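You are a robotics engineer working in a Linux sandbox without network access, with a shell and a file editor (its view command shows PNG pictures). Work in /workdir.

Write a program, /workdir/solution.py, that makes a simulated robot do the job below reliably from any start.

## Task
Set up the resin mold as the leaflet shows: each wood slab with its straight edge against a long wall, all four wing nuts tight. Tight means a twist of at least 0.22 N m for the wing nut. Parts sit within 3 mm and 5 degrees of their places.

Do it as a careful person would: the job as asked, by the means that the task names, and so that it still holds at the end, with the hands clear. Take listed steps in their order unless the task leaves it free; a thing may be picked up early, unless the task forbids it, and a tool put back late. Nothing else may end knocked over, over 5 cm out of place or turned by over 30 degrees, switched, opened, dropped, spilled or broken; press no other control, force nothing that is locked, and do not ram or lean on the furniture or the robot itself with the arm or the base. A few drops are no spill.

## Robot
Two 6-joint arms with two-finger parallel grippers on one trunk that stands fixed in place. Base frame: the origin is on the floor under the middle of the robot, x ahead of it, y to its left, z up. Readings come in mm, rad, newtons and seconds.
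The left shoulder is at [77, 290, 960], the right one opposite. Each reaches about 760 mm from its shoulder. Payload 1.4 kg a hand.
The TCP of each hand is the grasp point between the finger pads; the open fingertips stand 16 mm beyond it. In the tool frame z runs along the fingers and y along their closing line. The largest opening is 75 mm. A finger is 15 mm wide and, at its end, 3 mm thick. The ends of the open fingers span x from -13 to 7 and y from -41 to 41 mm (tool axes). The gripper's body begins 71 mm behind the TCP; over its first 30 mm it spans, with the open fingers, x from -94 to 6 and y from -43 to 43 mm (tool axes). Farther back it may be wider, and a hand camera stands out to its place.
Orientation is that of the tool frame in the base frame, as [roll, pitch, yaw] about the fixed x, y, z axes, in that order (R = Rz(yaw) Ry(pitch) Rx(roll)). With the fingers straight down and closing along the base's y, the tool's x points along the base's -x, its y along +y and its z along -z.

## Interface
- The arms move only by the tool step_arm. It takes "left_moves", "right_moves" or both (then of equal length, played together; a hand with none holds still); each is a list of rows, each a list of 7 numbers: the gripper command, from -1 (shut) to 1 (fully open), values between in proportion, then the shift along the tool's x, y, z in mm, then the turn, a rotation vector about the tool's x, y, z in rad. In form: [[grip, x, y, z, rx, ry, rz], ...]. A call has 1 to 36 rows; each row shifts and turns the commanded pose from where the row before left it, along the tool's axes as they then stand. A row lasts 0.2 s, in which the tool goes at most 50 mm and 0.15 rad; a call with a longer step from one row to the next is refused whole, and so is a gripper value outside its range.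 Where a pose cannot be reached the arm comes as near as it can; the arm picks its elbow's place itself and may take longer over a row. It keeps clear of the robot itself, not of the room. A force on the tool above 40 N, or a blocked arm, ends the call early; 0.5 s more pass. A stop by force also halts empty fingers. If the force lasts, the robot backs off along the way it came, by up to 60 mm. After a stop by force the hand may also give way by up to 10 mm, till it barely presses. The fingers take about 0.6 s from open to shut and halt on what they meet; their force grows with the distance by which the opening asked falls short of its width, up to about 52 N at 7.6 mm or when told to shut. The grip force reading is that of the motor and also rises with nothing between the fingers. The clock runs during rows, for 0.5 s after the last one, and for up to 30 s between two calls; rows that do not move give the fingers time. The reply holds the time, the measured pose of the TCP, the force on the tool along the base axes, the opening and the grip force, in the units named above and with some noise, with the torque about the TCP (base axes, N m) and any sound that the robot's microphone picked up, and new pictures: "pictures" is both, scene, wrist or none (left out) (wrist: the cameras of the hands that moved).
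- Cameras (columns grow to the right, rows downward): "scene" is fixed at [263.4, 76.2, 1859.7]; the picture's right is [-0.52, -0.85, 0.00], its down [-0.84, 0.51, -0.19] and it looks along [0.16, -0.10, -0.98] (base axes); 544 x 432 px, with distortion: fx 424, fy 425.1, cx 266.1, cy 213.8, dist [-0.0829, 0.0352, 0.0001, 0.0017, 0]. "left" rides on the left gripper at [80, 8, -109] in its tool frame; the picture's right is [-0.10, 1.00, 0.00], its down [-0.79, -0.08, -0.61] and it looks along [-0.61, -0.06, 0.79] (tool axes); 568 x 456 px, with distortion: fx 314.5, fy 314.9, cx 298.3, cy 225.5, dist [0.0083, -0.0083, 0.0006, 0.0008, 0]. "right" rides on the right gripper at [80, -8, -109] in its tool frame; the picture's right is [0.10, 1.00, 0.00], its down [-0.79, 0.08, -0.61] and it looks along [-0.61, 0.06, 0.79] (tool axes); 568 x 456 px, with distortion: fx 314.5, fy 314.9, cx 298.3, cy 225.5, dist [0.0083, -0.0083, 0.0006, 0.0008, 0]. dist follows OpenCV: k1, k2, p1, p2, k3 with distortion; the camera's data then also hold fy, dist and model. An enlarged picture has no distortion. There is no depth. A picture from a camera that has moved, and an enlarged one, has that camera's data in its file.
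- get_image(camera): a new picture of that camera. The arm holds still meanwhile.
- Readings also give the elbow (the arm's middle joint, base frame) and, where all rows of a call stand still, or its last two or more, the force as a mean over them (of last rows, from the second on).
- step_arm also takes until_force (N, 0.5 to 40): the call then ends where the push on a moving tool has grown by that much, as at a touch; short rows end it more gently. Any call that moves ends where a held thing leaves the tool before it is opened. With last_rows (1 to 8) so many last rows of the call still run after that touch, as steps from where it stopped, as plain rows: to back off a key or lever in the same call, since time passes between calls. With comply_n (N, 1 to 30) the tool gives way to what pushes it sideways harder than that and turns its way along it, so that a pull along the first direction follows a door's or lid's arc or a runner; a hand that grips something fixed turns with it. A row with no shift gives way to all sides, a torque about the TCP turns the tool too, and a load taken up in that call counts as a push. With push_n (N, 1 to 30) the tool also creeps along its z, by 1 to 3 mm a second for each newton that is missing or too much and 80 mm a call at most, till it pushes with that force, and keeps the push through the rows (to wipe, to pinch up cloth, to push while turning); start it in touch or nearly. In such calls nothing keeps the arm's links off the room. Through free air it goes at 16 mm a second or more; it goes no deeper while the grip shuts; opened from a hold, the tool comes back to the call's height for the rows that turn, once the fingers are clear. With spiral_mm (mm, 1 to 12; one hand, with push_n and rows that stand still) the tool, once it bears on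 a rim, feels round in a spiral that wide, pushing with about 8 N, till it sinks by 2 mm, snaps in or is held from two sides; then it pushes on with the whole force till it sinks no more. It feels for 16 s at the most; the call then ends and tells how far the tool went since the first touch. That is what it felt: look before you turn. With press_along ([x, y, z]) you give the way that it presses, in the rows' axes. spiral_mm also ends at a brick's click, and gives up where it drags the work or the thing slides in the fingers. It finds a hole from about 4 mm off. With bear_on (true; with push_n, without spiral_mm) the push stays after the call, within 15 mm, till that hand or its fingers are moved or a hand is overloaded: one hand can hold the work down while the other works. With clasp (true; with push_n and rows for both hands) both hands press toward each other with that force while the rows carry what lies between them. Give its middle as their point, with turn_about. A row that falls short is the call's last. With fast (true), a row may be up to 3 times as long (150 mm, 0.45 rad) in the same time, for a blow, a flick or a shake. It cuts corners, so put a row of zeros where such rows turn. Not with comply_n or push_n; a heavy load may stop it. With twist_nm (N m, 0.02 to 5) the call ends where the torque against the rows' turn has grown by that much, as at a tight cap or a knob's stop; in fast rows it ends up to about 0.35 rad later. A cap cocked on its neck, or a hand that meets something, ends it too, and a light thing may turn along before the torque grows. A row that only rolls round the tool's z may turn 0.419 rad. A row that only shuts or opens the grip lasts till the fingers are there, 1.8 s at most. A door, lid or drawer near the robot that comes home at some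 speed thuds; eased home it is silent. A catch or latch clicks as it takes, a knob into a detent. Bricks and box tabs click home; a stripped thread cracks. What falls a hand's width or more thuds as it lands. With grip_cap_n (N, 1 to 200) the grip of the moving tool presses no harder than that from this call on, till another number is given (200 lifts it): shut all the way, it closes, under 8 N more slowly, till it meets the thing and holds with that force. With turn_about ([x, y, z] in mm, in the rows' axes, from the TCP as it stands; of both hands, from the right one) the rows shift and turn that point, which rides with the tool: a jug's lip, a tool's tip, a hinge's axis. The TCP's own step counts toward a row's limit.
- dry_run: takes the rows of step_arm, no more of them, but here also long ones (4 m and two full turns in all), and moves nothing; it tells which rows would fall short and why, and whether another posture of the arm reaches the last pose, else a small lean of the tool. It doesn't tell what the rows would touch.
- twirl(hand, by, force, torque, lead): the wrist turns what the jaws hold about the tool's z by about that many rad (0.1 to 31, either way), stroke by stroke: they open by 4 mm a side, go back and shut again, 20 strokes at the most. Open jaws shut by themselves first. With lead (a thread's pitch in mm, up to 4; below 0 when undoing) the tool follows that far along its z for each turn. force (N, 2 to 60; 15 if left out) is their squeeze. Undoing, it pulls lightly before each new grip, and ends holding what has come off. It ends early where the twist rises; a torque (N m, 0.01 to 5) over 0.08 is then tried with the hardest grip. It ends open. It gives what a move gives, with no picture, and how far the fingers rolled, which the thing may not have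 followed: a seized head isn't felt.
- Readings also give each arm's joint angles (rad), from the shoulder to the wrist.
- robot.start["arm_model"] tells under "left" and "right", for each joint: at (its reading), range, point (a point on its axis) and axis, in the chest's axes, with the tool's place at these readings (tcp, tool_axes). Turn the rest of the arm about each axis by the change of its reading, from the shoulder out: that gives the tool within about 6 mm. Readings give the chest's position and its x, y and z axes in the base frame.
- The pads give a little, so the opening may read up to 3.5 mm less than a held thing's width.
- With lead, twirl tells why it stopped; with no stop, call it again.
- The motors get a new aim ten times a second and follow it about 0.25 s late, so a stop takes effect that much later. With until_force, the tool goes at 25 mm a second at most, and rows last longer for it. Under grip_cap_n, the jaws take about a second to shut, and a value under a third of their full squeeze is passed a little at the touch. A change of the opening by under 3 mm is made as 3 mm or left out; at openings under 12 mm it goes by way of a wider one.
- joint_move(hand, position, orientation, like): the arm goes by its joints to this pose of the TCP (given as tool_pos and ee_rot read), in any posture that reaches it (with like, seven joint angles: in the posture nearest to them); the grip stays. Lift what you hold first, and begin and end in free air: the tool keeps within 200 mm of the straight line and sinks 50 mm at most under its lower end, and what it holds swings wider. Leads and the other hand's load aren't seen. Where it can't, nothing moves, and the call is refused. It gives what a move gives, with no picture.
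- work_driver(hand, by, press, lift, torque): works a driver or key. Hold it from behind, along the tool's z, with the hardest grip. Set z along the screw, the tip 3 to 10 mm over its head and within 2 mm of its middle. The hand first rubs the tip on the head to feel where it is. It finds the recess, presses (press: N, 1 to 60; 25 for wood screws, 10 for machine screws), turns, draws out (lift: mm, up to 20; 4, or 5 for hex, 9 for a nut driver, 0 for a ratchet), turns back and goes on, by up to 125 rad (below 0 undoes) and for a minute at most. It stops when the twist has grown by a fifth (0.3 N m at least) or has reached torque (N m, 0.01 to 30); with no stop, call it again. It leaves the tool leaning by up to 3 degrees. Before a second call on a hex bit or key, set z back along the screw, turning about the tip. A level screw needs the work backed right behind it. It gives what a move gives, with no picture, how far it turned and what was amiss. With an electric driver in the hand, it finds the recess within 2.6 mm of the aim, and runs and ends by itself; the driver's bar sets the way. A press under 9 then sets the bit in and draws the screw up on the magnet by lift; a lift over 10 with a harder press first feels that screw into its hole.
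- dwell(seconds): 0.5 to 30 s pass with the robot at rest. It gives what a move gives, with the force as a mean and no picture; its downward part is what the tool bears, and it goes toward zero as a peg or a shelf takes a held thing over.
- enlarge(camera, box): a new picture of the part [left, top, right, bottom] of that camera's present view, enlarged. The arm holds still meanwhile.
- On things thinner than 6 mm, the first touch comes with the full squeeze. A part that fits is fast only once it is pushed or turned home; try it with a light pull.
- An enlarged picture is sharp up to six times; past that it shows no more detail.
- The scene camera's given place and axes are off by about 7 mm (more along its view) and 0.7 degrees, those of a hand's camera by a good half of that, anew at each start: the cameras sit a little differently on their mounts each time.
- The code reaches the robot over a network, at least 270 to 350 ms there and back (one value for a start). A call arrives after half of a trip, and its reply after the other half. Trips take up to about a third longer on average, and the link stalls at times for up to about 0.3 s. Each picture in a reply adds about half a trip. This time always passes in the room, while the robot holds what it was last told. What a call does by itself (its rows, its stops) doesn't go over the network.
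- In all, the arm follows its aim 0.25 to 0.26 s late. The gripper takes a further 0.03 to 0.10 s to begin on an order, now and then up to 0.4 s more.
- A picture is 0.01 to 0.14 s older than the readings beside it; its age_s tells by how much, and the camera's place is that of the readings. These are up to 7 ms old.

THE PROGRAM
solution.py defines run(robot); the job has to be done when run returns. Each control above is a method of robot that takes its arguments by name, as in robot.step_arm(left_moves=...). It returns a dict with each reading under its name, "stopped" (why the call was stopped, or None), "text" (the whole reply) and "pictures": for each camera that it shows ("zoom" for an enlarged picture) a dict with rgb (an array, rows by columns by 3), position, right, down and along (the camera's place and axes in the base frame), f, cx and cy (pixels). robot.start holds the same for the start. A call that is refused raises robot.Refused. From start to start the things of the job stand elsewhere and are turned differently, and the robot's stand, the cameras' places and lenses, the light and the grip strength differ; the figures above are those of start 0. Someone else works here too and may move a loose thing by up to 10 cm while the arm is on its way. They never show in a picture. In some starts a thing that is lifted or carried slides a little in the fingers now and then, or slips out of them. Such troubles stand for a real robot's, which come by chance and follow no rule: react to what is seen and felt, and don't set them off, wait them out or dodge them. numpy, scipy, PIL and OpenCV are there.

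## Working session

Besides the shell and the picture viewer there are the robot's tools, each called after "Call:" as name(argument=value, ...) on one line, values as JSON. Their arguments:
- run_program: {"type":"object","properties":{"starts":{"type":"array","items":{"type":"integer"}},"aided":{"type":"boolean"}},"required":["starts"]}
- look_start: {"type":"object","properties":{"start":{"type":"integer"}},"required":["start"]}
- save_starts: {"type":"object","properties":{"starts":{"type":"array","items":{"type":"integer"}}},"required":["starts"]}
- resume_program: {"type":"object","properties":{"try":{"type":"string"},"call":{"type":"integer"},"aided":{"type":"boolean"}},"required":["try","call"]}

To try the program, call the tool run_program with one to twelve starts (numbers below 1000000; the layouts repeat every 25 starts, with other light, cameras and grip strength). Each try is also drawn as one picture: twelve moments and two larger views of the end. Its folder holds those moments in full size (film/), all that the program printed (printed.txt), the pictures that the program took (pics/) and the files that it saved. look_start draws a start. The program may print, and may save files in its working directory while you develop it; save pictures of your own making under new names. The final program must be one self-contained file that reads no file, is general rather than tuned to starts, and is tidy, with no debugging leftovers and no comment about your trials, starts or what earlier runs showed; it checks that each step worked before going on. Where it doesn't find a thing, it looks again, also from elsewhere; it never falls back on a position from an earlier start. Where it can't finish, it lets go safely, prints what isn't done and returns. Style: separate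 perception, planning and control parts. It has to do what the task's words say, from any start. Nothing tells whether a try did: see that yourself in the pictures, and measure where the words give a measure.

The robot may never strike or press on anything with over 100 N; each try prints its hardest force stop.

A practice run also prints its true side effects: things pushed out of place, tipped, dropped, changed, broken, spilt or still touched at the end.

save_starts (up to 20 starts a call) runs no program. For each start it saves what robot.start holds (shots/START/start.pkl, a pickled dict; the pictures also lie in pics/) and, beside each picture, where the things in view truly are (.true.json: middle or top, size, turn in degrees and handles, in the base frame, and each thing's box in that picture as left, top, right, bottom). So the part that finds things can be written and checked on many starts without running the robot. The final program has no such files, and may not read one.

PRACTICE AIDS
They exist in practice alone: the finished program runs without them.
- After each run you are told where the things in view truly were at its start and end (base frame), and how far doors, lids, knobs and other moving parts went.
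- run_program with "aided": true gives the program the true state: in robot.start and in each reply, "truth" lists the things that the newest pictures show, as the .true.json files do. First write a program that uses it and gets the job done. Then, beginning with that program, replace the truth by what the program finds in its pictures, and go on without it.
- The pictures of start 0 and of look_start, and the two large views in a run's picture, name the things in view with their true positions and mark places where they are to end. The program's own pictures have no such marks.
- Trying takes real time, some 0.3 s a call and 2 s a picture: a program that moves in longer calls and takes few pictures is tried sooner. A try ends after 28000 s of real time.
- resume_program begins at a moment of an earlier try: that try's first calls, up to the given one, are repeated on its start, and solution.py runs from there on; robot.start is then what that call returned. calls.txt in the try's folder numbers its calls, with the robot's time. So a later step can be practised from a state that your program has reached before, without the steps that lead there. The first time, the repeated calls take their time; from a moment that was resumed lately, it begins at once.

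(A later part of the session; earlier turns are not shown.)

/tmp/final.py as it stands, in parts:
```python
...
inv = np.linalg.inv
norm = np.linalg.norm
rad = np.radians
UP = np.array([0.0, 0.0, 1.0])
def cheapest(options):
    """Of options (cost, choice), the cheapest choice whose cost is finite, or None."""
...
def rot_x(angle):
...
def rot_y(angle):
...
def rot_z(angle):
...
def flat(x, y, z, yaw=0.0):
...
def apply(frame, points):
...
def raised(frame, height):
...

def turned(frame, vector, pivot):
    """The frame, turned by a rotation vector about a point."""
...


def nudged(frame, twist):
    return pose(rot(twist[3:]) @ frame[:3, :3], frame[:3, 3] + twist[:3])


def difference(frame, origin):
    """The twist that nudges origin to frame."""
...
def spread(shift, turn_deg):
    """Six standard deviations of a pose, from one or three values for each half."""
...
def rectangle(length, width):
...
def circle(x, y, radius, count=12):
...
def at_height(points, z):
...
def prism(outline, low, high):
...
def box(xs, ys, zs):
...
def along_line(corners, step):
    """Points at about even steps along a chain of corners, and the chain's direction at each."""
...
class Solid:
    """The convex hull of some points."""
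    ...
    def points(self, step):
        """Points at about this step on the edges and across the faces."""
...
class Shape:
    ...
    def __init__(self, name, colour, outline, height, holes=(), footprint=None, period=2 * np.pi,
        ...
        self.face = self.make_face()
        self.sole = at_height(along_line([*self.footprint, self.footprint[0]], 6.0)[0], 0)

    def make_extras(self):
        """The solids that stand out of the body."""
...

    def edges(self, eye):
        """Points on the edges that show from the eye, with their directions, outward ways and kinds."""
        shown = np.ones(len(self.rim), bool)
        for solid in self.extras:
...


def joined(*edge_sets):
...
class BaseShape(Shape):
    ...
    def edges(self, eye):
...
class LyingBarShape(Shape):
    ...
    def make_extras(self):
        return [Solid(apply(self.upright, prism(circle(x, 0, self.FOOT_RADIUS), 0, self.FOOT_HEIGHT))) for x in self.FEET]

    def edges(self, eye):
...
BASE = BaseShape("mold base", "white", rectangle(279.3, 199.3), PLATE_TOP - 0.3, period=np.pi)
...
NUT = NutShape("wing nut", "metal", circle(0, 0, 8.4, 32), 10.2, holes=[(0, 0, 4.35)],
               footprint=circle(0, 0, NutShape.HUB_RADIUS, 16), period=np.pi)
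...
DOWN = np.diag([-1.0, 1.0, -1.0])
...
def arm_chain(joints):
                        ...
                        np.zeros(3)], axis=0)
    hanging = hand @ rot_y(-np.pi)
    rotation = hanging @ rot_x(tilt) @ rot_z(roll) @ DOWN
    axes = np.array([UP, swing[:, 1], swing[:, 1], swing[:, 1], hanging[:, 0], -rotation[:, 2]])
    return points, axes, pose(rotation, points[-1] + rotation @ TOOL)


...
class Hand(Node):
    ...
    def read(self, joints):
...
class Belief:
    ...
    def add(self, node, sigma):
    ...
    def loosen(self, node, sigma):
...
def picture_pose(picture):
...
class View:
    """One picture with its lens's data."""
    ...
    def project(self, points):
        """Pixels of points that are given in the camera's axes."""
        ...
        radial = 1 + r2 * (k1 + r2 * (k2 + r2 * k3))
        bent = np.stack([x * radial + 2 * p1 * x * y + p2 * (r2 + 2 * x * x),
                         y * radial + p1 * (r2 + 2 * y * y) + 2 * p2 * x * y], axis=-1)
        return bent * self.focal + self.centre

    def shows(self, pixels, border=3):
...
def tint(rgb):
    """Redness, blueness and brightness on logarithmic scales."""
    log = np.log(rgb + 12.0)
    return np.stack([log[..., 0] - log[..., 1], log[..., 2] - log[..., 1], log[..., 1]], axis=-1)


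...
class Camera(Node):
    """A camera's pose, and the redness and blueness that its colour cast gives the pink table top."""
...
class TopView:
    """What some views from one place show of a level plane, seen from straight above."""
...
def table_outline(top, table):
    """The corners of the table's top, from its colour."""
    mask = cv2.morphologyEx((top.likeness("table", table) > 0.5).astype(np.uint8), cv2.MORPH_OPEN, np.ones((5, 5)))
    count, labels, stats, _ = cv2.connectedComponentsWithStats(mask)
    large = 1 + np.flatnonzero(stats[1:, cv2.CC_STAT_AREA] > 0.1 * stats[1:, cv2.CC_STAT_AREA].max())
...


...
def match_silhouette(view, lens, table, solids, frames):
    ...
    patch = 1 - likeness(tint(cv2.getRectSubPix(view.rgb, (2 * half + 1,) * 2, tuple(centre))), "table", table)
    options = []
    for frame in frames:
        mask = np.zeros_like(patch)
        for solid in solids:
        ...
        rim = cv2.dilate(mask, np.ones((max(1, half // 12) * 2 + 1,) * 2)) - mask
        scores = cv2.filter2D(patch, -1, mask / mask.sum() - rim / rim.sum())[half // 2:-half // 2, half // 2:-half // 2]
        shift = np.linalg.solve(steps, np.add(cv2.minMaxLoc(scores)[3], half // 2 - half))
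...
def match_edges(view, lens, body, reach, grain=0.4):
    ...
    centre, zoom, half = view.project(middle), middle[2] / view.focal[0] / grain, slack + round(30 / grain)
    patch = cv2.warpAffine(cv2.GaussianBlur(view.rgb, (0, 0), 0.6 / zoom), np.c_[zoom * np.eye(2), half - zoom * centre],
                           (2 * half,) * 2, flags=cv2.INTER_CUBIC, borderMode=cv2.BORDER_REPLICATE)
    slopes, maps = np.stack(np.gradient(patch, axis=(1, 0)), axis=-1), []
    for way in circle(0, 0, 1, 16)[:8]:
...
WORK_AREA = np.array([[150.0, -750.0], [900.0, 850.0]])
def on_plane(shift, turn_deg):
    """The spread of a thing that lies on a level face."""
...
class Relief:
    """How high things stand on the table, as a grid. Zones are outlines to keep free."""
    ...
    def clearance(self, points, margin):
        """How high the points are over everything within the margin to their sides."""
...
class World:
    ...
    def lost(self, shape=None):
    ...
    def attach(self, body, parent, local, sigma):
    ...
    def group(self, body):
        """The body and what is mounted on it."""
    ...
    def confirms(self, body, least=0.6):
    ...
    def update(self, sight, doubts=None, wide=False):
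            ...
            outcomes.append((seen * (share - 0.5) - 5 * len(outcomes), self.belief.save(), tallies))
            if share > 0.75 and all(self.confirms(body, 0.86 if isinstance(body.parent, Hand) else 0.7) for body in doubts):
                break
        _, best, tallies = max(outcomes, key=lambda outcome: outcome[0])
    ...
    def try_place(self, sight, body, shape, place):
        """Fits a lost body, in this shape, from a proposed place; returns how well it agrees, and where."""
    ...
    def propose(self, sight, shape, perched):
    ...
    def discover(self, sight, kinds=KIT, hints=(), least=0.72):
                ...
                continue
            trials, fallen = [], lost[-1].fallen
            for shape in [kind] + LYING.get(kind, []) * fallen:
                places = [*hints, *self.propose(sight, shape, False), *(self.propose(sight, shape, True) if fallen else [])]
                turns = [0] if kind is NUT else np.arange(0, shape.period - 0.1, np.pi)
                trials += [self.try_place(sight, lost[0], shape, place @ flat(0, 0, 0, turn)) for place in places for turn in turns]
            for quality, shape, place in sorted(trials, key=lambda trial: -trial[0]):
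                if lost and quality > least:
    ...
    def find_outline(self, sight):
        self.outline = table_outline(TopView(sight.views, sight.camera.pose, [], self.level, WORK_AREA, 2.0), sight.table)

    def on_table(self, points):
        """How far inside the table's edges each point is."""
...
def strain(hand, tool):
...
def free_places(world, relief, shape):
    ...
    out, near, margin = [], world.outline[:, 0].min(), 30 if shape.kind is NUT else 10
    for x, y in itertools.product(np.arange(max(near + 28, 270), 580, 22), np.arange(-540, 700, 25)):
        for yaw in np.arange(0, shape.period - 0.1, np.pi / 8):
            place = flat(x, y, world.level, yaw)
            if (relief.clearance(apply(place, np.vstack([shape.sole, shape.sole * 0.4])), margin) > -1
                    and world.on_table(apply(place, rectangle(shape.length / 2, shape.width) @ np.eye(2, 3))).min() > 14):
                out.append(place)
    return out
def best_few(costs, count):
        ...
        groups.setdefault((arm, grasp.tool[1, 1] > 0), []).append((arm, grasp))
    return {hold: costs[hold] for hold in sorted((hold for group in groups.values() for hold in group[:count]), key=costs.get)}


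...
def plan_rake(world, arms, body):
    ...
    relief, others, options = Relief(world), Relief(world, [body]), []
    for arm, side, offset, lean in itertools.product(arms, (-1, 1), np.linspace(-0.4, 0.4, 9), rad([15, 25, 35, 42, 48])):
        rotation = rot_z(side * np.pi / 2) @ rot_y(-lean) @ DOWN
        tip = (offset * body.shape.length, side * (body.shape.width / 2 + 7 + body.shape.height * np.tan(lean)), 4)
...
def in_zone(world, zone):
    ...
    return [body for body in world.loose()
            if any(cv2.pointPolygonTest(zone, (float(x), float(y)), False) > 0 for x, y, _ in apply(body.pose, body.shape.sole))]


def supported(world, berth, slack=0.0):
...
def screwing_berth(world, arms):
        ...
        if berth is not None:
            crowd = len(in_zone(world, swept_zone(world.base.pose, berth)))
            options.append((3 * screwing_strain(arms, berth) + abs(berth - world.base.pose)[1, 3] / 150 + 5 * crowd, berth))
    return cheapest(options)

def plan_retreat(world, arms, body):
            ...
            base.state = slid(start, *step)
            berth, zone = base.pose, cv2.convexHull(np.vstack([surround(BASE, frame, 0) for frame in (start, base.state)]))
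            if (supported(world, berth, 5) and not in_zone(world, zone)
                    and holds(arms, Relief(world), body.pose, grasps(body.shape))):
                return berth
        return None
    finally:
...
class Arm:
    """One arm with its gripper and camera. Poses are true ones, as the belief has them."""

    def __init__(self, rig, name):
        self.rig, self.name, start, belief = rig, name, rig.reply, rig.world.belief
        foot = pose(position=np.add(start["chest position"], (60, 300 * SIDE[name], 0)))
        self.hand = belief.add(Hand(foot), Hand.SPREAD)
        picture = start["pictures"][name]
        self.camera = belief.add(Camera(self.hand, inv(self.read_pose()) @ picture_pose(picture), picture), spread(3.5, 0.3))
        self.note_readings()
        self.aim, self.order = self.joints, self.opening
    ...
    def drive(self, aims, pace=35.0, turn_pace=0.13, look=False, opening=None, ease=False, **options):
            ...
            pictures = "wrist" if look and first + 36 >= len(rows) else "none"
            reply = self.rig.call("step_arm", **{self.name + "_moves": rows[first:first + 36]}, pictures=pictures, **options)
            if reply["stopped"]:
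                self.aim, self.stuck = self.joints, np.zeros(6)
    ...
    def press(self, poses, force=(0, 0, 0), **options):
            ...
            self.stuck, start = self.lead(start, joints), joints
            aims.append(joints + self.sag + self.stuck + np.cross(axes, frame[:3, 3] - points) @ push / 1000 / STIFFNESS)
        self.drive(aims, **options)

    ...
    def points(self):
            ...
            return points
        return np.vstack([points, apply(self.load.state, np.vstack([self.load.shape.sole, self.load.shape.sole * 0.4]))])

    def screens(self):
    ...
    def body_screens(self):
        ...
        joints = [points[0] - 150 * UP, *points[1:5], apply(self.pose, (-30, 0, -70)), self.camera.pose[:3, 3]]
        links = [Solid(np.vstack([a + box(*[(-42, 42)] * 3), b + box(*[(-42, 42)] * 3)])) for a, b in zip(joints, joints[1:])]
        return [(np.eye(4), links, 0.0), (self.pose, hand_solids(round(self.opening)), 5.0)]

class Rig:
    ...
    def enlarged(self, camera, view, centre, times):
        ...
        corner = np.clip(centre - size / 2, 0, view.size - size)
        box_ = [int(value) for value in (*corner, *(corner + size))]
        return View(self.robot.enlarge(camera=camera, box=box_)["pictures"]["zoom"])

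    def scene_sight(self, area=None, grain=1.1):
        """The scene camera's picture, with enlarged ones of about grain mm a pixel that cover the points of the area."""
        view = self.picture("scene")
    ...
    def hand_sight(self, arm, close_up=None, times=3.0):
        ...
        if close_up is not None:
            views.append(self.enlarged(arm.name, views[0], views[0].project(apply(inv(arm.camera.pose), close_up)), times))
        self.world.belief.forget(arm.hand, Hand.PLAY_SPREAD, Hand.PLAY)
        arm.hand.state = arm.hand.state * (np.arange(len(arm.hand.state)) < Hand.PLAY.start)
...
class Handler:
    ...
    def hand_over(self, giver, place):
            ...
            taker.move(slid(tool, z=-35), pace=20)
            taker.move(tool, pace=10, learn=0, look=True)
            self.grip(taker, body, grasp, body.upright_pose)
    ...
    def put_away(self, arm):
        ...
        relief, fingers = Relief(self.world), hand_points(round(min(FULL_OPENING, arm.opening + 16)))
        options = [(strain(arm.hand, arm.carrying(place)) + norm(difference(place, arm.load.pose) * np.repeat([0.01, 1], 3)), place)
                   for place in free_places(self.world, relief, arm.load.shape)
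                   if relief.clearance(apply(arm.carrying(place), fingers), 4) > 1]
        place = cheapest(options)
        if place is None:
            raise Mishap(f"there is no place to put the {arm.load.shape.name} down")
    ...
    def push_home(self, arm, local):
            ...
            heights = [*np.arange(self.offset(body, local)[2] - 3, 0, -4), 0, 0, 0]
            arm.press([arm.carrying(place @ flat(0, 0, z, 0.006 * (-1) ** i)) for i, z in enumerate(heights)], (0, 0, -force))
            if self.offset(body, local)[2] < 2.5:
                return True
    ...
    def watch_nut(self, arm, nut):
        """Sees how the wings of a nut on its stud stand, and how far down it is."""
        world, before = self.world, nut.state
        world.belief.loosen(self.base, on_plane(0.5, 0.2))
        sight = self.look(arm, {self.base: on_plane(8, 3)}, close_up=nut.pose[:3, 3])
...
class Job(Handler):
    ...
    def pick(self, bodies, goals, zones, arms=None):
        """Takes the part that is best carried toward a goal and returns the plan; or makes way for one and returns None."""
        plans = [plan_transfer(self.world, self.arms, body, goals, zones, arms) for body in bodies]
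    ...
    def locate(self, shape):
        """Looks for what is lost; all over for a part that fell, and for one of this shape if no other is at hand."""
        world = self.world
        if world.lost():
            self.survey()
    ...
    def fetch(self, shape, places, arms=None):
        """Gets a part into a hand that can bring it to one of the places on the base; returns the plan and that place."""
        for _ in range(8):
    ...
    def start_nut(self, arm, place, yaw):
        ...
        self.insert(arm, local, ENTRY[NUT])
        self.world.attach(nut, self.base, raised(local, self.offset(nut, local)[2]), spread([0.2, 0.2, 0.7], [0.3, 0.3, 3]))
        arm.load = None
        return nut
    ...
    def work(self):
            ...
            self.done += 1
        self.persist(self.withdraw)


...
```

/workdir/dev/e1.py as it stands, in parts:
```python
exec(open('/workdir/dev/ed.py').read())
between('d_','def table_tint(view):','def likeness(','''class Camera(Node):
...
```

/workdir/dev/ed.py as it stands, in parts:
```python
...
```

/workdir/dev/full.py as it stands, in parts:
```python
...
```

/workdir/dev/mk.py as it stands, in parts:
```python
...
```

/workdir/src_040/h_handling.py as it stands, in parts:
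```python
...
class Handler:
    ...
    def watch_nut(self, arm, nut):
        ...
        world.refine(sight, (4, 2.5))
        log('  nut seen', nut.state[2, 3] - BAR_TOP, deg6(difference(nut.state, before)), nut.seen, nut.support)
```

```bash
cd /workdir; cat > /tmp/tidy.py <<'E'
exec(open('/workdir/dev/ed.py').read())
between('a_','def turned(','def nudged(','')
sub('b_','''        return [Solid(apply(self.upright, prism(circle(x, 0, self.FOOT_RADIUS), 0, self.FOOT_HEIGHT))) for x in self.FEET]
''','''        feet = [prism(circle(x, 0, self.FOOT_RADIUS), 0, self.FOOT_HEIGHT) for x in self.FEET]
        return [Solid(apply(self.upright, foot)) for foot in feet]
''')
sub('b_','''    hanging = hand @ rot_y(-np.pi)
    rotation = hanging @ rot_x(tilt) @ rot_z(roll) @ DOWN
    axes = np.array([UP, swing[:, 1], swing[:, 1], swing[:, 1], hanging[:, 0], -rotation[:, 2]])
''','''    wrist = hand @ rot_y(-np.pi)
    rotation = wrist @ rot_x(tilt) @ rot_z(roll) @ DOWN
    axes = np.array([UP, swing[:, 1], swing[:, 1], swing[:, 1], wrist[:, 0], -rotation[:, 2]])
''')
sub('b_','''    def edges(self, eye):
        return joined(*self.sets)
''','''    def edges(self, _eye):
        return joined(*self.sets)
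''')
sub('d_','''        bent = np.stack([x * radial + 2 * p1 * x * y + p2 * (r2 + 2 * x * x),
                         y * radial + p1 * (r2 + 2 * y * y) + 2 * p2 * x * y], axis=-1)
        return bent * self.focal + self.centre
''','''        distorted = np.stack([x * radial + 2 * p1 * x * y + p2 * (r2 + 2 * x * x),
                              y * radial + p1 * (r2 + 2 * y * y) + 2 * p2 * x * y], axis=-1)
        return distorted * self.focal + self.centre
''')
sub('d_','''    log = np.log(rgb + 12.0)
    return np.stack([log[..., 0] - log[..., 1], log[..., 2] - log[..., 1], log[..., 1]], axis=-1)
''','''    red, green, blue = np.moveaxis(np.log(rgb + 12.0), -1, 0)
    return np.stack([red - green, blue - green, green], axis=-1)
''')
sub('d_','    count, labels, stats, _ = cv2.conn','    _, labels, stats, _ = cv2.conn')
sub('d_','''    options = []
    for frame in frames:
        mask = np.zeros_like(patch)''','''    inner, options = slice(half // 2, -half // 2), []
    for frame in frames:
        mask = np.zeros_like(patch)''')
sub('d_','rim / rim.sum())[half // 2:-half // 2, half // 2:-half // 2]','rim / rim.sum())[inner, inner]')
sub('d_','''    patch = cv2.warpAffine(cv2.GaussianBlur(view.rgb, (0, 0), 0.6 / zoom), np.c_[zoom * np.eye(2), half - zoom * centre],
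                           (2 * half,) * 2, flags=cv2.INTER_CUBIC, borderMode=cv2.BORDER_REPLICATE)
''','''    smooth, warp = cv2.GaussianBlur(view.rgb, (0, 0), 0.6 / zoom), np.c_[zoom * np.eye(2), half - zoom * centre]
    patch = cv2.warpAffine(smooth, warp, (2 * half,) * 2, flags=cv2.INTER_CUBIC, borderMode=cv2.BORDER_REPLICATE)
''')
sub('e_','''            if share > 0.75 and all(self.confirms(body, 0.86 if isinstance(body.parent, Hand) else 0.7) for body in doubts):
''','''            sure = all(self.confirms(body, 0.86 if isinstance(body.parent, Hand) else 0.7) for body in doubts)
            if sure and share > 0.75:
''')
sub('e_','''                places = [*hints, *self.propose(sight, shape, False), *(self.propose(sight, shape, True) if fallen else [])]
                turns = [0] if kind is NUT else np.arange(0, shape.period - 0.1, np.pi)
                trials += [self.try_place(sight, lost[0], shape, place @ flat(0, 0, 0, turn)) for place in places for turn in turns]
''','''                places = [*hints, *self.propose(sight, shape, perched=False)]
                if fallen:
                    places += self.propose(sight, shape, perched=True)
                turns = [0] if kind is NUT else np.arange(0, shape.period - 0.1, np.pi)
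                fits += [self.try_place(sight, lost[0], shape, place @ flat(0, 0, 0, turn))
                         for place in places for turn in turns]
''')
sub('e_','trials, fallen = [], lost[-1].fallen','fits, fallen = [], lost[-1].fallen')
sub('e_','sorted(trials, key=lambda trial: -trial[0])','sorted(fits, key=lambda entry: -entry[0])')
sub('e_','''        self.outline = table_outline(TopView(sight.views, sight.camera.pose, [], self.level, WORK_AREA, 2.0), sight.table)
''','''        top = TopView(sight.views, sight.camera.pose, [], self.level, WORK_AREA, 2.0)
        self.outline = table_outline(top, sight.table)
''')
sub('f_','''    for x, y in itertools.product(np.arange(max(near + 28, 270), 580, 22), np.arange(-540, 700, 25)):
''','''    under, middle = np.vstack([shape.sole, shape.sole * 0.4]), at_height(rectangle(shape.length / 2, shape.width), 0)
    for x, y in itertools.product(np.arange(max(near + 28, 270), 580, 22), np.arange(-540, 700, 25)):
''')
sub('f_','''            if (relief.clearance(apply(place, np.vstack([shape.sole, shape.sole * 0.4])), margin) > -1
                    and world.on_table(apply(place, rectangle(shape.length / 2, shape.width) @ np.eye(2, 3))).min() > 14):
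''','''            if relief.clearance(apply(place, under), margin) > -1 and world.on_table(apply(place, middle)).min() > 14:
''')
sub('f_','''    return {hold: costs[hold] for hold in sorted((hold for group in groups.values() for hold in group[:count]), key=costs.get)}
''','''    kept = [hold for group in groups.values() for hold in group[:count]]
    return {hold: costs[hold] for hold in sorted(kept, key=costs.get)}
''')
sub('f_','''    for arm, side, offset, lean in itertools.product(arms, (-1, 1), np.linspace(-0.4, 0.4, 9), rad([15, 25, 35, 42, 48])):
''','''    offsets, leans = np.linspace(-0.4, 0.4, 9), rad([15, 25, 35, 42, 48])
    for arm, side, offset, lean in itertools.product(arms, (-1, 1), offsets, leans):
''')
sub('f_','''            if any(cv2.pointPolygonTest(zone, (float(x), float(y)), False) > 0 for x, y, _ in apply(body.pose, body.shape.sole))]
''','''            if any(cv2.pointPolygonTest(zone, (float(x), float(y)), False) > 0
                   for x, y, _ in apply(body.pose, body.shape.sole))]
''')
sub('f_','''            crowd = len(in_zone(world, swept_zone(world.base.pose, berth)))
            options.append((3 * screwing_strain(arms, berth) + abs(berth - world.base.pose)[1, 3] / 150 + 5 * crowd, berth))
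''','''            crowd, way = len(in_zone(world, swept_zone(world.base.pose, berth))), abs(berth - world.base.pose)[1, 3]
            options.append((3 * screwing_strain(arms, berth) + way / 150 + 5 * crowd, berth))
''')
sub('f_','''            berth, zone = base.pose, cv2.convexHull(np.vstack([surround(BASE, frame, 0) for frame in (start, base.state)]))
            if (supported(world, berth, 5) and not in_zone(world, zone)
                    and holds(arms, Relief(world), body.pose, grasps(body.shape))):
                return berth
''','''            zone = cv2.convexHull(np.vstack([surround(BASE, frame, 0) for frame in (start, base.state)]))
            if (supported(world, base.pose, 5) and not in_zone(world, zone)
                    and holds(arms, Relief(world), body.pose, grasps(body.shape))):
                return base.pose
''')
sub('g_','''        self.camera = belief.add(Camera(self.hand, inv(self.read_pose()) @ picture_pose(picture), picture), spread(3.5, 0.3))
''','''        mount = inv(self.read_pose()) @ picture_pose(picture)
        self.camera = belief.add(Camera(self.hand, mount, picture), spread(3.5, 0.3))
''')
sub('g_','''    """One arm with its gripper and camera. Poses are true ones, as the belief has them."""
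''','''    """One arm with its gripper and camera. Poses are true ones, as the belief has them.

    The soft joints stay behind their aim: by the sag from weight, and by what friction keeps stuck.
    The order is the opening that the fingers were last told, the load is the part between them.
    """
''')
sub('g_','''            reply = self.rig.call("step_arm", **{self.name + "_moves": rows[first:first + 36]}, pictures=pictures, **options)
''','''            moves = {f"{self.name}_moves": rows[first:first + 36]}
            reply = self.rig.call("step_arm", pictures=pictures, **moves, **options)
''')
sub('g_','''            aims.append(joints + self.sag + self.stuck + np.cross(axes, frame[:3, 3] - points) @ push / 1000 / STIFFNESS)
''','''            torques = np.cross(axes, frame[:3, 3] - points) @ push / 1000
            aims.append(joints + self.sag + self.stuck + torques / STIFFNESS)
''')
sub('g_','''        return np.vstack([points, apply(self.load.state, np.vstack([self.load.shape.sole, self.load.shape.sole * 0.4]))])
''','''        return np.vstack([points, apply(self.load.state, self.load.shape.underside)])
''')
sub('f_','''    under, middle = np.vstack([shape.sole, shape.sole * 0.4]), at_height(rectangle(shape.length / 2, shape.width), 0)
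''','''    middle = at_height(rectangle(shape.length / 2, shape.width), 0)
''')
sub('f_','''            if relief.clearance(apply(place, under), margin) > -1 and world.on_table(apply(place, middle)).min() > 14:
''','''            if (relief.clearance(apply(place, shape.underside), margin) > -1
                    and world.on_table(apply(place, middle)).min() > 14):
''')
sub('b_','''        self.sole = at_height(along_line([*self.footprint, self.footprint[0]], 6.0)[0], 0)
''','''        self.sole = at_height(along_line([*self.footprint, self.footprint[0]], 6.0)[0], 0)
        self.underside = np.vstack([self.sole, self.sole * 0.4])
''')
sub('g_','''        links = [Solid(np.vstack([a + box(*[(-42, 42)] * 3), b + box(*[(-42, 42)] * 3)])) for a, b in zip(joints, joints[1:])]
''','''        cube = box(*[(-42, 42)] * 3)
        links = [Solid(np.vstack([a + cube, b + cube])) for a, b in zip(joints, joints[1:])]
''')
sub('g_','''"""The scene camera's picture, with enlarged ones of about grain mm a pixel that cover the points of the area."""''',
 '''"""The scene camera's picture, with enlarged ones of about grain mm a pixel that cover the area's points."""''')
sub('g_','''            views.append(self.enlarged(arm.name, views[0], views[0].project(apply(inv(arm.camera.pose), close_up)), times))
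''','''            centre = views[0].project(apply(inv(arm.camera.pose), close_up))
            views.append(self.enlarged(arm.name, views[0], centre, times))
''')
sub('g_','''        box_ = [int(value) for value in (*corner, *(corner + size))]
        return View(self.robot.enlarge(camera=camera, box=box_)["pictures"]["zoom"])
''','''        window = [int(value) for value in (*corner, *(corner + size))]
        return View(self.robot.enlarge(camera=camera, box=window)["pictures"]["zoom"])
''')
sub('h_','''        options = [(strain(arm.hand, arm.carrying(place)) + norm(difference(place, arm.load.pose) * np.repeat([0.01, 1], 3)), place)
                   for place in free_places(self.world, relief, arm.load.shape)
                   if relief.clearance(apply(arm.carrying(place), fingers), 4) > 1]
        place = cheapest(options)
''','''
        def cost(place):
            way = difference(place, arm.load.pose) * np.repeat([0.01, 1], 3)
            return strain(arm.hand, arm.carrying(place)) + norm(way)

        place = cheapest((cost(place), place) for place in free_places(self.world, relief, arm.load.shape)
                         if relief.clearance(apply(arm.carrying(place), fingers), 4) > 1)
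''')
sub('h_','''            arm.press([arm.carrying(place @ flat(0, 0, z, 0.006 * (-1) ** i)) for i, z in enumerate(heights)], (0, 0, -force))
''','''            wiggling = [place @ flat(0, 0, z, 0.006 * (-1) ** i) for i, z in enumerate(heights)]
            arm.press([arm.carrying(frame) for frame in wiggling], (0, 0, -force))
''')
sub('h_','taker.move(tool, pace=10, learn=0, look=True)','taker.move(tool, pace=10, learn=0)')
sub('h_','''        world, before = self.world, nut.state
        world.belief.loosen(self.base, on_plane(0.5, 0.2))''','''        world = self.world
        world.belief.loosen(self.base, on_plane(0.5, 0.2))''')
sub('h_',"deg6(difference(nut.state, before)), nut.seen","nut.seen")
sub('i_','''"""Takes the part that is best carried toward a goal and returns the plan; or makes way for one and returns None."""''',
 '''"""Takes the part that is best carried toward a goal and returns the plan; else makes way and returns None."""''')
sub('i_','''"""Gets a part into a hand that can bring it to one of the places on the base; returns the plan and that place."""''',
 '''"""Gets a part into a hand that can bring it to one of the places on the base; returns the plan and which."""''')
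sub('i_','''        self.world.attach(nut, self.base, raised(local, self.offset(nut, local)[2]), spread([0.2, 0.2, 0.7], [0.3, 0.3, 3]))
''','''        on_tip = raised(local, self.offset(nut, local)[2])
        self.world.attach(nut, self.base, on_tip, spread([0.2, 0.2, 0.7], [0.3, 0.3, 3]))
''')
sub('i_','''        self.persist(self.withdraw)
''','''        if not self.persist(self.withdraw):
            print(f"Not done, as {self.trouble}: drawing the hands back")
''')
E
python /tmp/tidy.py && python dev/final.py /tmp/final.py; grep -n -i -E "trial|start[s ]|run[s ]|debug|earlier" /tmp/final.py | grep -E '#|"""' | head -20
```

```text
unused run
unused local edges _eye
unused top set()
undefined set()
2631 lines
1810:        """By how much the aim must lead for the joints to go from start to end against friction."""
2373:        """The yaw at which a stroke round the middle one starts, with the fingers along the wings."""
2393:        """Runs the nut between the fingers down its stud in half turns, till it is tight."""
```

```bash
cd /workdir; python dev/mk.py dbg.py full.py; cp -r src src_041; df -h /workdir | tail -1; du -sh runs
```

```text
/dev/vda        252G   11G   71G  13% /
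8.1G	runs
```

Call:
run_program(starts=[124,125,126,127,128,129,130,131,132,133,134,135])

```text
start 124: the program ran to its end; ended at 1418 s after 496 calls; force stops 0; side effects: none; picture: runs/041_start124/film.png
truly, at the start (base frame, mm): long mold wall middle [555.0, 195.0, 753.0], turned -1.0 degrees; short mold wall middle [436.0, 74.0, 753.0], turned -173.0 degrees; walnut slab middle [542.0, -200.0, 749.0], turned 2.0 degrees; clamp bar middle [378.0, 274.0, 749.0], turned 171.0 degrees; long mold wall middle [553.0, 273.0, 753.0], turned -12.0 degrees; short mold wall middle [391.0, -100.0, 753.0], turned -16.0 degrees; maple slab middle [605.0, -287.0, 749.0], turned 7.0 degrees; clamp bar middle [572.0, 417.0, 749.0], turned -151.0 degrees; wing nut middle [457.0, -288.0, 750.0], turned 144.0 degrees; wing nut middle [444.0, -398.0, 750.0], turned 110.0 degrees; wing nut middle [576.0, -435.0, 750.0], turned -47.0 degrees; wing nut middle [752.0, -279.0, 750.0], turned -164.0 degrees
truly, at the end (base frame, mm): long mold wall middle [645.0, 3.0, 768.0], turned 88.0 degrees; short mold wall middle [569.0, 123.0, 768.0], turned -93.0 degrees; walnut slab middle [517.0, 8.0, 764.0], turned -92.0 degrees; clamp bar middle [566.0, 67.0, 782.0], turned 87.0 degrees; long mold wall middle [482.0, 10.0, 768.0], turned -92.0 degrees; short mold wall middle [557.0, -109.0, 768.0], turned -92.0 degrees; maple slab middle [610.0, 5.0, 764.0], turned 87.0 degrees; clamp bar middle [561.0, -53.0, 782.0], turned -92.0 degrees; wing nut middle [485.0, 71.0, 801.0], turned -113.0 degrees; wing nut middle [480.0, -49.0, 801.0], turned -138.0 degrees; wing nut middle [647.0, 64.0, 801.0], turned 60.0 degrees; wing nut middle [642.0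, -56.0, 801.0], turned -137.0 degrees

start 125: the program ran to its end; ended at 1381 s after 480 calls; force stops 0; side effects: none; picture: runs/041_start125/film.png
truly, at the start (base frame, mm): long mold wall middle [564.0, 175.0, 753.0], turned 1.0 degrees; short mold wall middle [365.0, 108.0, 753.0], turned 4.0 degrees; walnut slab middle [578.0, -194.0, 749.0], turned -5.0 degrees; clamp bar middle [507.0, 347.0, 749.0], turned 84.0 degrees; long mold wall middle [618.0, 266.0, 753.0], turned 1.0 degrees; short mold wall middle [414.0, -144.0, 753.0], turned -11.0 degrees; maple slab middle [502.0, -312.0, 749.0], turned -2.0 degrees; clamp bar middle [569.0, 426.0, 749.0], turned -103.0 degrees; wing nut middle [392.0, -433.0, 750.0], turned -129.0 degrees; wing nut middle [446.0, -442.0, 750.0], turned 84.0 degrees; wing nut middle [490.0, -385.0, 750.0], turned 96.0 degrees; wing nut middle [709.0, -273.0, 750.0], turned 104.0 degrees; mold base middle [570.0, 0.0, 772.0], turned -90.0 degrees
truly, at the end (base frame, mm): long mold wall middle [480.0, 10.0, 768.0], turned -94.0 degrees; short mold wall middle [571.0, 120.0, 768.0], turned 86.0 degrees; walnut slab middle [515.0, 6.0, 764.0], turned -94.0 degrees; clamp bar middle [566.0, 65.0, 782.0], turned 86.0 degrees; long mold wall middle [643.0, -2.0, 768.0], turned 86.0 degrees; short mold wall middle [552.0, -112.0, 768.0], turned -94.0 degrees; maple slab middle [609.0, 2.0, 764.0], turned 86.0 degrees; clamp bar middle [558.0, -56.0, 782.0], turned -94.0 degrees; wing nut middle [477.0, -49.0, 801.0], turned -145.0 degrees; wing nut middle [647.0, 59.0, 801.0], turned 55.0 degrees; wing nut middle [486.0, 71.0, 801.0], turned 58.0 degrees; wing nut middle [638.0, -61.0,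 801.0], turned 39.0 degrees

start 126: the program ran to its end; ended at 1419 s after 489 calls; force stops 0; side effects: none; picture: runs/041_start126/film.png
truly, at the start (base frame, mm): long mold wall middle [526.0, 352.0, 753.0], turned 3.0 degrees; short mold wall middle [378.0, 231.0, 753.0], turned 177.0 degrees; walnut slab middle [473.0, -51.0, 749.0], turned 5.0 degrees; clamp bar middle [483.0, 580.0, 749.0], turned -95.0 degrees; long mold wall middle [622.0, 438.0, 753.0], turned -1.0 degrees; short mold wall middle [428.0, 98.0, 753.0], turned 0.0 degrees; maple slab middle [528.0, -130.0, 749.0], turned -3.0 degrees; clamp bar middle [546.0, 494.0, 749.0], turned -91.0 degrees; wing nut middle [568.0, -280.0, 750.0], turned -45.0 degrees; wing nut middle [431.0, -244.0, 750.0], turned -151.0 degrees; wing nut middle [517.0, -204.0, 750.0], turned 81.0 degrees; wing nut middle [759.0, -195.0, 750.0], turned 46.0 degrees; mold base middle [570.0, 150.0, 772.0], turned -90.0 degrees
truly, at the end (base frame, mm): long mold wall middle [477.0, 164.0, 768.0], turned -96.0 degrees; short mold wall middle [571.0, 271.0, 768.0], turned 84.0 degrees; walnut slab middle [512.0, 158.0, 764.0], turned -96.0 degrees; clamp bar middle [564.0, 215.0, 782.0], turned -96.0 degrees; long mold wall middle [640.0, 147.0, 768.0], turned 84.0 degrees; short mold wall middle [546.0, 40.0, 768.0], turned 84.0 degrees; maple slab middle [605.0, 151.0, 764.0], turned 84.0 degrees; clamp bar middle [553.0, 96.0, 782.0], turned -96.0 degrees; wing nut middle [645.0, 207.0, 801.0], turned 68.0 degrees; wing nut middle [484.0, 224.0, 801.0], turned -118.0 degrees; wing nut middle [472.0, 104.0, 801.0], turned 35.0 degrees; wing nut middle [633.0, 88.0, 801.0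], turned -150.0 degrees

start 127: the program ran to its end; ended at 1486 s after 501 calls; force stops 0; side effects: none; picture: runs/041_start127/film.png
truly, at the start (base frame, mm): long mold wall middle [520.0, 285.0, 753.0], turned -4.0 degrees; short mold wall middle [395.0, 167.0, 753.0], turned -141.0 degrees; walnut slab middle [559.0, -103.0, 749.0], turned 2.0 degrees; clamp bar middle [591.0, 407.0, 749.0], turned 99.0 degrees; long mold wall middle [540.0, 344.0, 753.0], turned -4.0 degrees; short mold wall middle [412.0, 1.0, 753.0], turned 3.0 degrees; maple slab middle [489.0, -178.0, 749.0], turned 3.0 degrees; clamp bar middle [671.0, 533.0, 749.0], turned 51.0 degrees; wing nut middle [443.0, -273.0, 750.0], turned 85.0 degrees; wing nut middle [549.0, -246.0, 750.0], turned 160.0 degrees; wing nut middle [511.0, -355.0, 750.0], turned -36.0 degrees; wing nut middle [570.0, -330.0, 750.0], turned 92.0 degrees
truly, at the end (base frame, mm): long mold wall middle [477.0, 105.0, 768.0], turned -92.0 degrees; short mold wall middle [562.0, 218.0, 768.0], turned -92.0 degrees; walnut slab middle [512.0, 103.0, 764.0], turned -92.0 degrees; clamp bar middle [560.0, 164.0, 782.0], turned 88.0 degrees; long mold wall middle [640.0, 100.0, 768.0], turned 88.0 degrees; short mold wall middle [555.0, -13.0, 768.0], turned -92.0 degrees; maple slab middle [606.0, 101.0, 764.0], turned 88.0 degrees; clamp bar middle [557.0, 42.0, 782.0], turned 88.0 degrees; wing nut middle [480.0, 166.0, 801.0], turned 61.0 degrees; wing nut middle [476.0, 46.0, 801.0], turned -142.0 degrees; wing nut middle [642.0, 161.0, 801.0], turned 60.0 degrees; wing nut middle [638.0, 41.0, 801.0], turned -125.0 degrees

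start 128: the program ran to its end; ended at 1606 s after 569 calls; force stops 0; side effects: none; picture: runs/041_start128/film.png
truly, at the start (base frame, mm): long mold wall middle [510.0, 288.0, 753.0], turned -3.0 degrees; short mold wall middle [390.0, 180.0, 753.0], turned 156.0 degrees; walnut slab middle [572.0, -106.0, 749.0], turned 1.0 degrees; clamp bar middle [495.0, 410.0, 749.0], turned -78.0 degrees; long mold wall middle [592.0, 339.0, 753.0], turned -178.0 degrees; short mold wall middle [393.0, -35.0, 753.0], turned 24.0 degrees; maple slab middle [478.0, -180.0, 749.0], turned 3.0 degrees; clamp bar middle [623.0, 556.0, 749.0], turned -70.0 degrees; wing nut middle [378.0, -272.0, 750.0], turned -79.0 degrees; wing nut middle [485.0, -332.0, 750.0], turned 52.0 degrees; wing nut middle [615.0, -331.0, 750.0], turned 86.0 degrees; wing nut middle [699.0, -241.0, 750.0], turned -97.0 degrees; mold base middle [570.0, 100.0, 772.0], turned -90.0 degrees
truly, at the end (base frame, mm): long mold wall middle [472.0, 114.0, 768.0], turned -95.0 degrees; short mold wall middle [563.0, 223.0, 768.0], turned 85.0 degrees; walnut slab middle [507.0, 112.0, 764.0], turned -95.0 degrees; clamp bar middle [559.0, 168.0, 782.0], turned -95.0 degrees; long mold wall middle [635.0, 100.0, 768.0], turned 85.0 degrees; short mold wall middle [544.0, -9.0, 768.0], turned -95.0 degrees; maple slab middle [600.0, 102.0, 764.0], turned 85.0 degrees; clamp bar middle [548.0, 47.0, 782.0], turned -95.0 degrees; wing nut middle [478.0, 175.0, 801.0], turned -120.0 degrees; wing nut middle [468.0, 55.0, 801.0], turned 39.0 degrees; wing nut middle [639.0, 161.0, 801.0], turned 58.0 degrees; wing nut middle [629.0, 41.0, 801.0], turned 41.0 degrees

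start 129: the program ran to its end; ended at 1460 s after 502 calls; force stops 0; side effects: none; picture: runs/041_start129/film.png
truly, at the start (base frame, mm): long mold wall middle [518.0, 209.0, 753.0], turned 0.0 degrees; short mold wall middle [398.0, 74.0, 753.0], turned 4.0 degrees; walnut slab middle [546.0, -195.0, 749.0], turned 0.0 degrees; clamp bar middle [484.0, 349.0, 749.0], turned 79.0 degrees; long mold wall middle [529.0, 269.0, 753.0], turned 1.0 degrees; short mold wall middle [387.0, -128.0, 753.0], turned 0.0 degrees; maple slab middle [635.0, -285.0, 749.0], turned -4.0 degrees; clamp bar middle [521.0, 470.0, 749.0], turned -78.0 degrees; wing nut middle [446.0, -365.0, 750.0], turned 39.0 degrees; wing nut middle [535.0, -408.0, 750.0], turned -127.0 degrees; wing nut middle [564.0, -478.0, 750.0], turned 42.0 degrees; wing nut middle [721.0, -404.0, 750.0], turned 26.0 degrees
truly, at the end (base frame, mm): long mold wall middle [644.0, -3.0, 768.0], turned 86.0 degrees; short mold wall middle [569.0, 118.0, 768.0], turned 86.0 degrees; walnut slab middle [516.0, 3.0, 764.0], turned -94.0 degrees; clamp bar middle [567.0, 63.0, 782.0], turned 86.0 degrees; long mold wall middle [481.0, 7.0, 768.0], turned -94.0 degrees; short mold wall middle [554.0, -114.0, 768.0], turned -94.0 degrees; maple slab middle [609.0, 0.0, 764.0], turned 86.0 degrees; clamp bar middle [558.0, -58.0, 782.0], turned -94.0 degrees; wing nut middle [485.0, 67.0, 801.0], turned 63.0 degrees; wing nut middle [477.0, -52.0, 801.0], turned -141.0 degrees; wing nut middle [647.0, 57.0, 801.0], turned -122.0 degrees; wing nut middle [639.0, -63.0, 801.0], turned 60.0 degrees

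start 130: the program ran to its end; ended at 1418 s after 494 calls; force stops 0; side effects: none; picture: runs/041_start130/film.png
truly, at the start (base frame, mm): long mold wall middle [527.0, 362.0, 753.0], turned 0.0 degrees; short mold wall middle [417.0, 248.0, 753.0], turned 12.0 degrees; walnut slab middle [510.0, -50.0, 749.0], turned 172.0 degrees; clamp bar middle [541.0, 466.0, 749.0], turned -92.0 degrees; long mold wall middle [513.0, 414.0, 753.0], turned 2.0 degrees; short mold wall middle [432.0, 81.0, 753.0], turned -4.0 degrees; maple slab middle [562.0, -184.0, 749.0], turned -3.0 degrees; clamp bar middle [518.0, 597.0, 749.0], turned 37.0 degrees; wing nut middle [393.0, -197.0, 750.0], turned 13.0 degrees; wing nut middle [546.0, -284.0, 750.0], turned -96.0 degrees; wing nut middle [463.0, -272.0, 750.0], turned 141.0 degrees; wing nut middle [600.0, -275.0, 750.0], turned -52.0 degrees; mold base middle [570.0, 150.0, 772.0], turned -90.0 degrees
truly, at the end (base frame, mm): long mold wall middle [474.0, 160.0, 768.0], turned -94.0 degrees; short mold wall middle [562.0, 271.0, 768.0], turned -94.0 degrees; walnut slab middle [509.0, 158.0, 764.0], turned -94.0 degrees; clamp bar middle [559.0, 216.0, 782.0], turned -94.0 degrees; long mold wall middle [637.0, 150.0, 768.0], turned 86.0 degrees; short mold wall middle [547.0, 39.0, 768.0], turned -94.0 degrees; maple slab middle [602.0, 150.0, 764.0], turned 86.0 degrees; clamp bar middle [551.0, 95.0, 782.0], turned -94.0 degrees; wing nut middle [478.0, 221.0, 801.0], turned 61.0 degrees; wing nut middle [640.0, 210.0, 801.0], turned -113.0 degrees; wing nut middle [471.0, 101.0, 801.0], turned -149.0 degrees; wing nut middle [632.0, 90.0, 801.0], turned 51.0 degrees

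start 131: the program ran to its end; ended at 1292 s after 466 calls; force stops 0; side effects: none; picture: runs/041_start131/film.png
truly, at the start (base frame, mm): long mold wall middle [527.0, 261.0, 753.0], turned -1.0 degrees; short mold wall middle [391.0, 107.0, 753.0], turned -174.0 degrees; walnut slab middle [522.0, -150.0, 749.0], turned -10.0 degrees; clamp bar middle [592.0, 370.0, 749.0], turned -89.0 degrees; long mold wall middle [550.0, 303.0, 753.0], turned -1.0 degrees; short mold wall middle [374.0, -79.0, 753.0], turned -1.0 degrees; maple slab middle [530.0, -250.0, 749.0], turned 0.0 degrees; clamp bar middle [558.0, 471.0, 749.0], turned -73.0 degrees; wing nut middle [466.0, -378.0, 750.0], turned -70.0 degrees; wing nut middle [407.0, -344.0, 750.0], turned 148.0 degrees; wing nut middle [590.0, -316.0, 750.0], turned 22.0 degrees; wing nut middle [636.0, -413.0, 750.0], turned -176.0 degrees; mold base middle [570.0, 50.0, 772.0], turned -90.0 degrees
truly, at the end (base frame, mm): long mold wall middle [478.0, 63.0, 768.0], turned -93.0 degrees; short mold wall middle [565.0, 174.0, 768.0], turned -93.0 degrees; walnut slab middle [513.0, 59.0, 764.0], turned -93.0 degrees; clamp bar middle [556.0, -2.0, 782.0], turned -93.0 degrees; long mold wall middle [641.0, 53.0, 768.0], turned 87.0 degrees; short mold wall middle [551.0, -58.0, 768.0], turned -93.0 degrees; maple slab middle [606.0, 56.0, 764.0], turned 87.0 degrees; clamp bar middle [562.0, 120.0, 782.0], turned -93.0 degrees; wing nut middle [475.0, 4.0, 801.0], turned 39.0 degrees; wing nut middle [482.0, 123.0, 801.0], turned -114.0 degrees; wing nut middle [643.0, 114.0, 801.0], turned 58.0 degrees; wing nut middle [636.0, -6.0, 801.0], turned -138.0 degrees

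start 132: the program ran to its end; ended at 1517 s after 539 calls; force stops 0; side effects: none; picture: runs/041_start132/film.png
truly, at the start (base frame, mm): long mold wall middle [548.0, 172.0, 753.0], turned 1.0 degrees; short mold wall middle [371.0, 112.0, 753.0], turned -8.0 degrees; walnut slab middle [543.0, -222.0, 749.0], turned -1.0 degrees; clamp bar middle [607.0, 349.0, 749.0], turned -84.0 degrees; long mold wall middle [498.0, 253.0, 753.0], turned 3.0 degrees; short mold wall middle [399.0, -100.0, 753.0], turned -19.0 degrees; maple slab middle [510.0, -310.0, 749.0], turned -2.0 degrees; clamp bar middle [538.0, 470.0, 749.0], turned 54.0 degrees; wing nut middle [563.0, -404.0, 750.0], turned -156.0 degrees; wing nut middle [444.0, -462.0, 750.0], turned -23.0 degrees; wing nut middle [505.0, -452.0, 750.0], turned -159.0 degrees; wing nut middle [659.0, -398.0, 750.0], turned 138.0 degrees; mold base middle [570.0, 0.0, 772.0], turned -90.0 degrees
truly, at the end (base frame, mm): long mold wall middle [478.0, 14.0, 768.0], turned -93.0 degrees; short mold wall middle [565.0, 125.0, 768.0], turned -93.0 degrees; walnut slab middle [513.0, 10.0, 764.0], turned -93.0 degrees; clamp bar middle [556.0, -50.0, 782.0], turned -93.0 degrees; long mold wall middle [641.0, 6.0, 768.0], turned 87.0 degrees; short mold wall middle [553.0, -106.0, 768.0], turned -93.0 degrees; maple slab middle [606.0, 6.0, 764.0], turned 87.0 degrees; clamp bar middle [563.0, 71.0, 782.0], turned 87.0 degrees; wing nut middle [476.0, -46.0, 801.0], turned -139.0 degrees; wing nut middle [482.0, 74.0, 801.0], turned 54.0 degrees; wing nut middle [644.0, 66.0, 801.0], turned -122.0 degrees; wing nut middle [638.0, -54.0, 801.0], turned -137.0 degrees

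start 133: the program ran to its end; ended at 1346 s after 480 calls; force stops 0; side effects: none; picture: runs/041_start133/film.png
truly, at the start (base frame, mm): long mold wall middle [492.0, 198.0, 753.0], turned -1.0 degrees; short mold wall middle [434.0, -3.0, 753.0], turned 179.0 degrees; walnut slab middle [542.0, -198.0, 749.0], turned 1.0 degrees; clamp bar middle [549.0, 317.0, 749.0], turned -91.0 degrees; long mold wall middle [564.0, 262.0, 753.0], turned -5.0 degrees; short mold wall middle [394.0, -124.0, 753.0], turned -2.0 degrees; maple slab middle [574.0, -293.0, 749.0], turned 8.0 degrees; clamp bar middle [544.0, 446.0, 749.0], turned 18.0 degrees; wing nut middle [530.0, -460.0, 750.0], turned 112.0 degrees; wing nut middle [633.0, -380.0, 750.0], turned 16.0 degrees; wing nut middle [600.0, -444.0, 750.0], turned 93.0 degrees; wing nut middle [766.0, -436.0, 750.0], turned -67.0 degrees; mold base middle [570.0, 0.0, 772.0], turned -90.0 degrees
truly, at the end (base frame, mm): long mold wall middle [641.0, 0.0, 768.0], turned 93.0 degrees; short mold wall middle [565.0, -121.0, 768.0], turned 93.0 degrees; walnut slab middle [514.0, -8.0, 764.0], turned -87.0 degrees; clamp bar middle [556.0, 56.0, 782.0], turned -87.0 degrees; long mold wall middle [479.0, -9.0, 768.0], turned -87.0 degrees; short mold wall middle [553.0, 111.0, 768.0], turned -87.0 degrees; maple slab middle [606.0, -2.0, 764.0], turned 93.0 degrees; clamp bar middle [563.0, -66.0, 782.0], turned 93.0 degrees; wing nut middle [476.0, 51.0, 801.0], turned 97.0 degrees; wing nut middle [482.0, -69.0, 801.0], turned 48.0 degrees; wing nut middle [638.0, 59.0, 801.0], turned 68.0 degrees; wing nut middle [644.0, -61.0, 801.0], turned 50.0 degrees

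start 134: the program ran to its end; ended at 1624 s after 556 calls; force stops 0; side effects: none; picture: runs/041_start134/film.png
truly, at the start (base frame, mm): long mold wall middle [565.0, 259.0, 753.0], turned 2.0 degrees; short mold wall middle [387.0, 249.0, 753.0], turned 7.0 degrees; walnut slab middle [490.0, -151.0, 749.0], turned 5.0 degrees; clamp bar middle [461.0, 549.0, 749.0], turned -99.0 degrees; long mold wall middle [609.0, 316.0, 753.0], turned 3.0 degrees; short mold wall middle [372.0, 74.0, 753.0], turned -11.0 degrees; maple slab middle [612.0, -244.0, 749.0], turned 1.0 degrees; clamp bar middle [617.0, 412.0, 749.0], turned -121.0 degrees; wing nut middle [397.0, -333.0, 750.0], turned 25.0 degrees; wing nut middle [563.0, -306.0, 750.0], turned 161.0 degrees; wing nut middle [509.0, -408.0, 750.0], turned 56.0 degrees; wing nut middle [617.0, -415.0, 750.0], turned 107.0 degrees
truly, at the end (base frame, mm): long mold wall middle [484.0, 54.0, 768.0], turned -92.0 degrees; short mold wall middle [571.0, 167.0, 768.0], turned -92.0 degrees; walnut slab middle [519.0, 52.0, 764.0], turned -92.0 degrees; clamp bar middle [567.0, 113.0, 782.0], turned -92.0 degrees; long mold wall middle [647.0, 48.0, 768.0], turned 88.0 degrees; short mold wall middle [560.0, -65.0, 768.0], turned 88.0 degrees; maple slab middle [612.0, 48.0, 764.0], turned 88.0 degrees; clamp bar middle [563.0, -8.0, 782.0], turned -92.0 degrees; wing nut middle [487.0, 115.0, 801.0], turned 62.0 degrees; wing nut middle [649.0, 109.0, 801.0], turned -122.0 degrees; wing nut middle [482.0, -5.0, 801.0], turned 38.0 degrees; wing nut middle [644.0, -11.0, 801.0], turned -139.0 degrees

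start 135: the program ran to its end; ended at 553 s after 209 calls; force stops 0; side effects: none; picture: runs/041_start135/film.png
truly, at the start (base frame, mm): long mold wall middle [607.0, 182.0, 753.0], turned 4.0 degrees; short mold wall middle [413.0, 159.0, 753.0], turned -32.0 degrees; walnut slab middle [535.0, -201.0, 749.0], turned -2.0 degrees; clamp bar middle [488.0, 310.0, 749.0], turned -89.0 degrees; long mold wall middle [617.0, 244.0, 753.0], turned 4.0 degrees; short mold wall middle [388.0, -37.0, 753.0], turned -12.0 degrees; maple slab middle [514.0, -285.0, 749.0], turned -172.0 degrees; clamp bar middle [633.0, 399.0, 749.0], turned 12.0 degrees; wing nut middle [419.0, -360.0, 750.0], turned 110.0 degrees; wing nut middle [511.0, -370.0, 750.0], turned 45.0 degrees; wing nut middle [460.0, -391.0, 750.0], turned -84.0 degrees; wing nut middle [688.0, -369.0, 750.0], turned 64.0 degrees; mold base middle [570.0, 0.0, 772.0], turned -90.0 degrees
truly, at the end (base frame, mm): long mold wall middle [346.0, -1.0, 768.0], turned -89.0 degrees; short mold wall middle [424.0, 117.0, 768.0], turned -89.0 degrees; walnut slab middle [355.0, -330.0, 749.0], turned -72.0 degrees; clamp bar middle [488.0, 310.0, 749.0], turned -89.0 degrees; long mold wall middle [508.0, 2.0, 768.0], turned 91.0 degrees; short mold wall middle [430.0, -115.0, 768.0], turned -89.0 degrees; maple slab middle [514.0, -284.0, 749.0], turned -172.0 degrees; clamp bar middle [633.0, 399.0, 749.0], turned 12.0 degrees; wing nut middle [423.0, -353.0, 750.0], turned 126.0 degrees; wing nut middle [511.0, -370.0, 750.0], turned 45.0 degrees; wing nut middle [460.0, -391.0, 750.0], turned -84.0 degrees; wing nut middle [688.0, -369.0, 750.0], turned 64.0 degrees
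Not done, as the walnut slab is not where it was: the walnut slab, the walnut slab against its wall, the maple slab, the maple slab against its wall, a clamp bar, a clamp bar, a wing nut, a wing nut, a wing nut, a wing nut, putting the mold back
```

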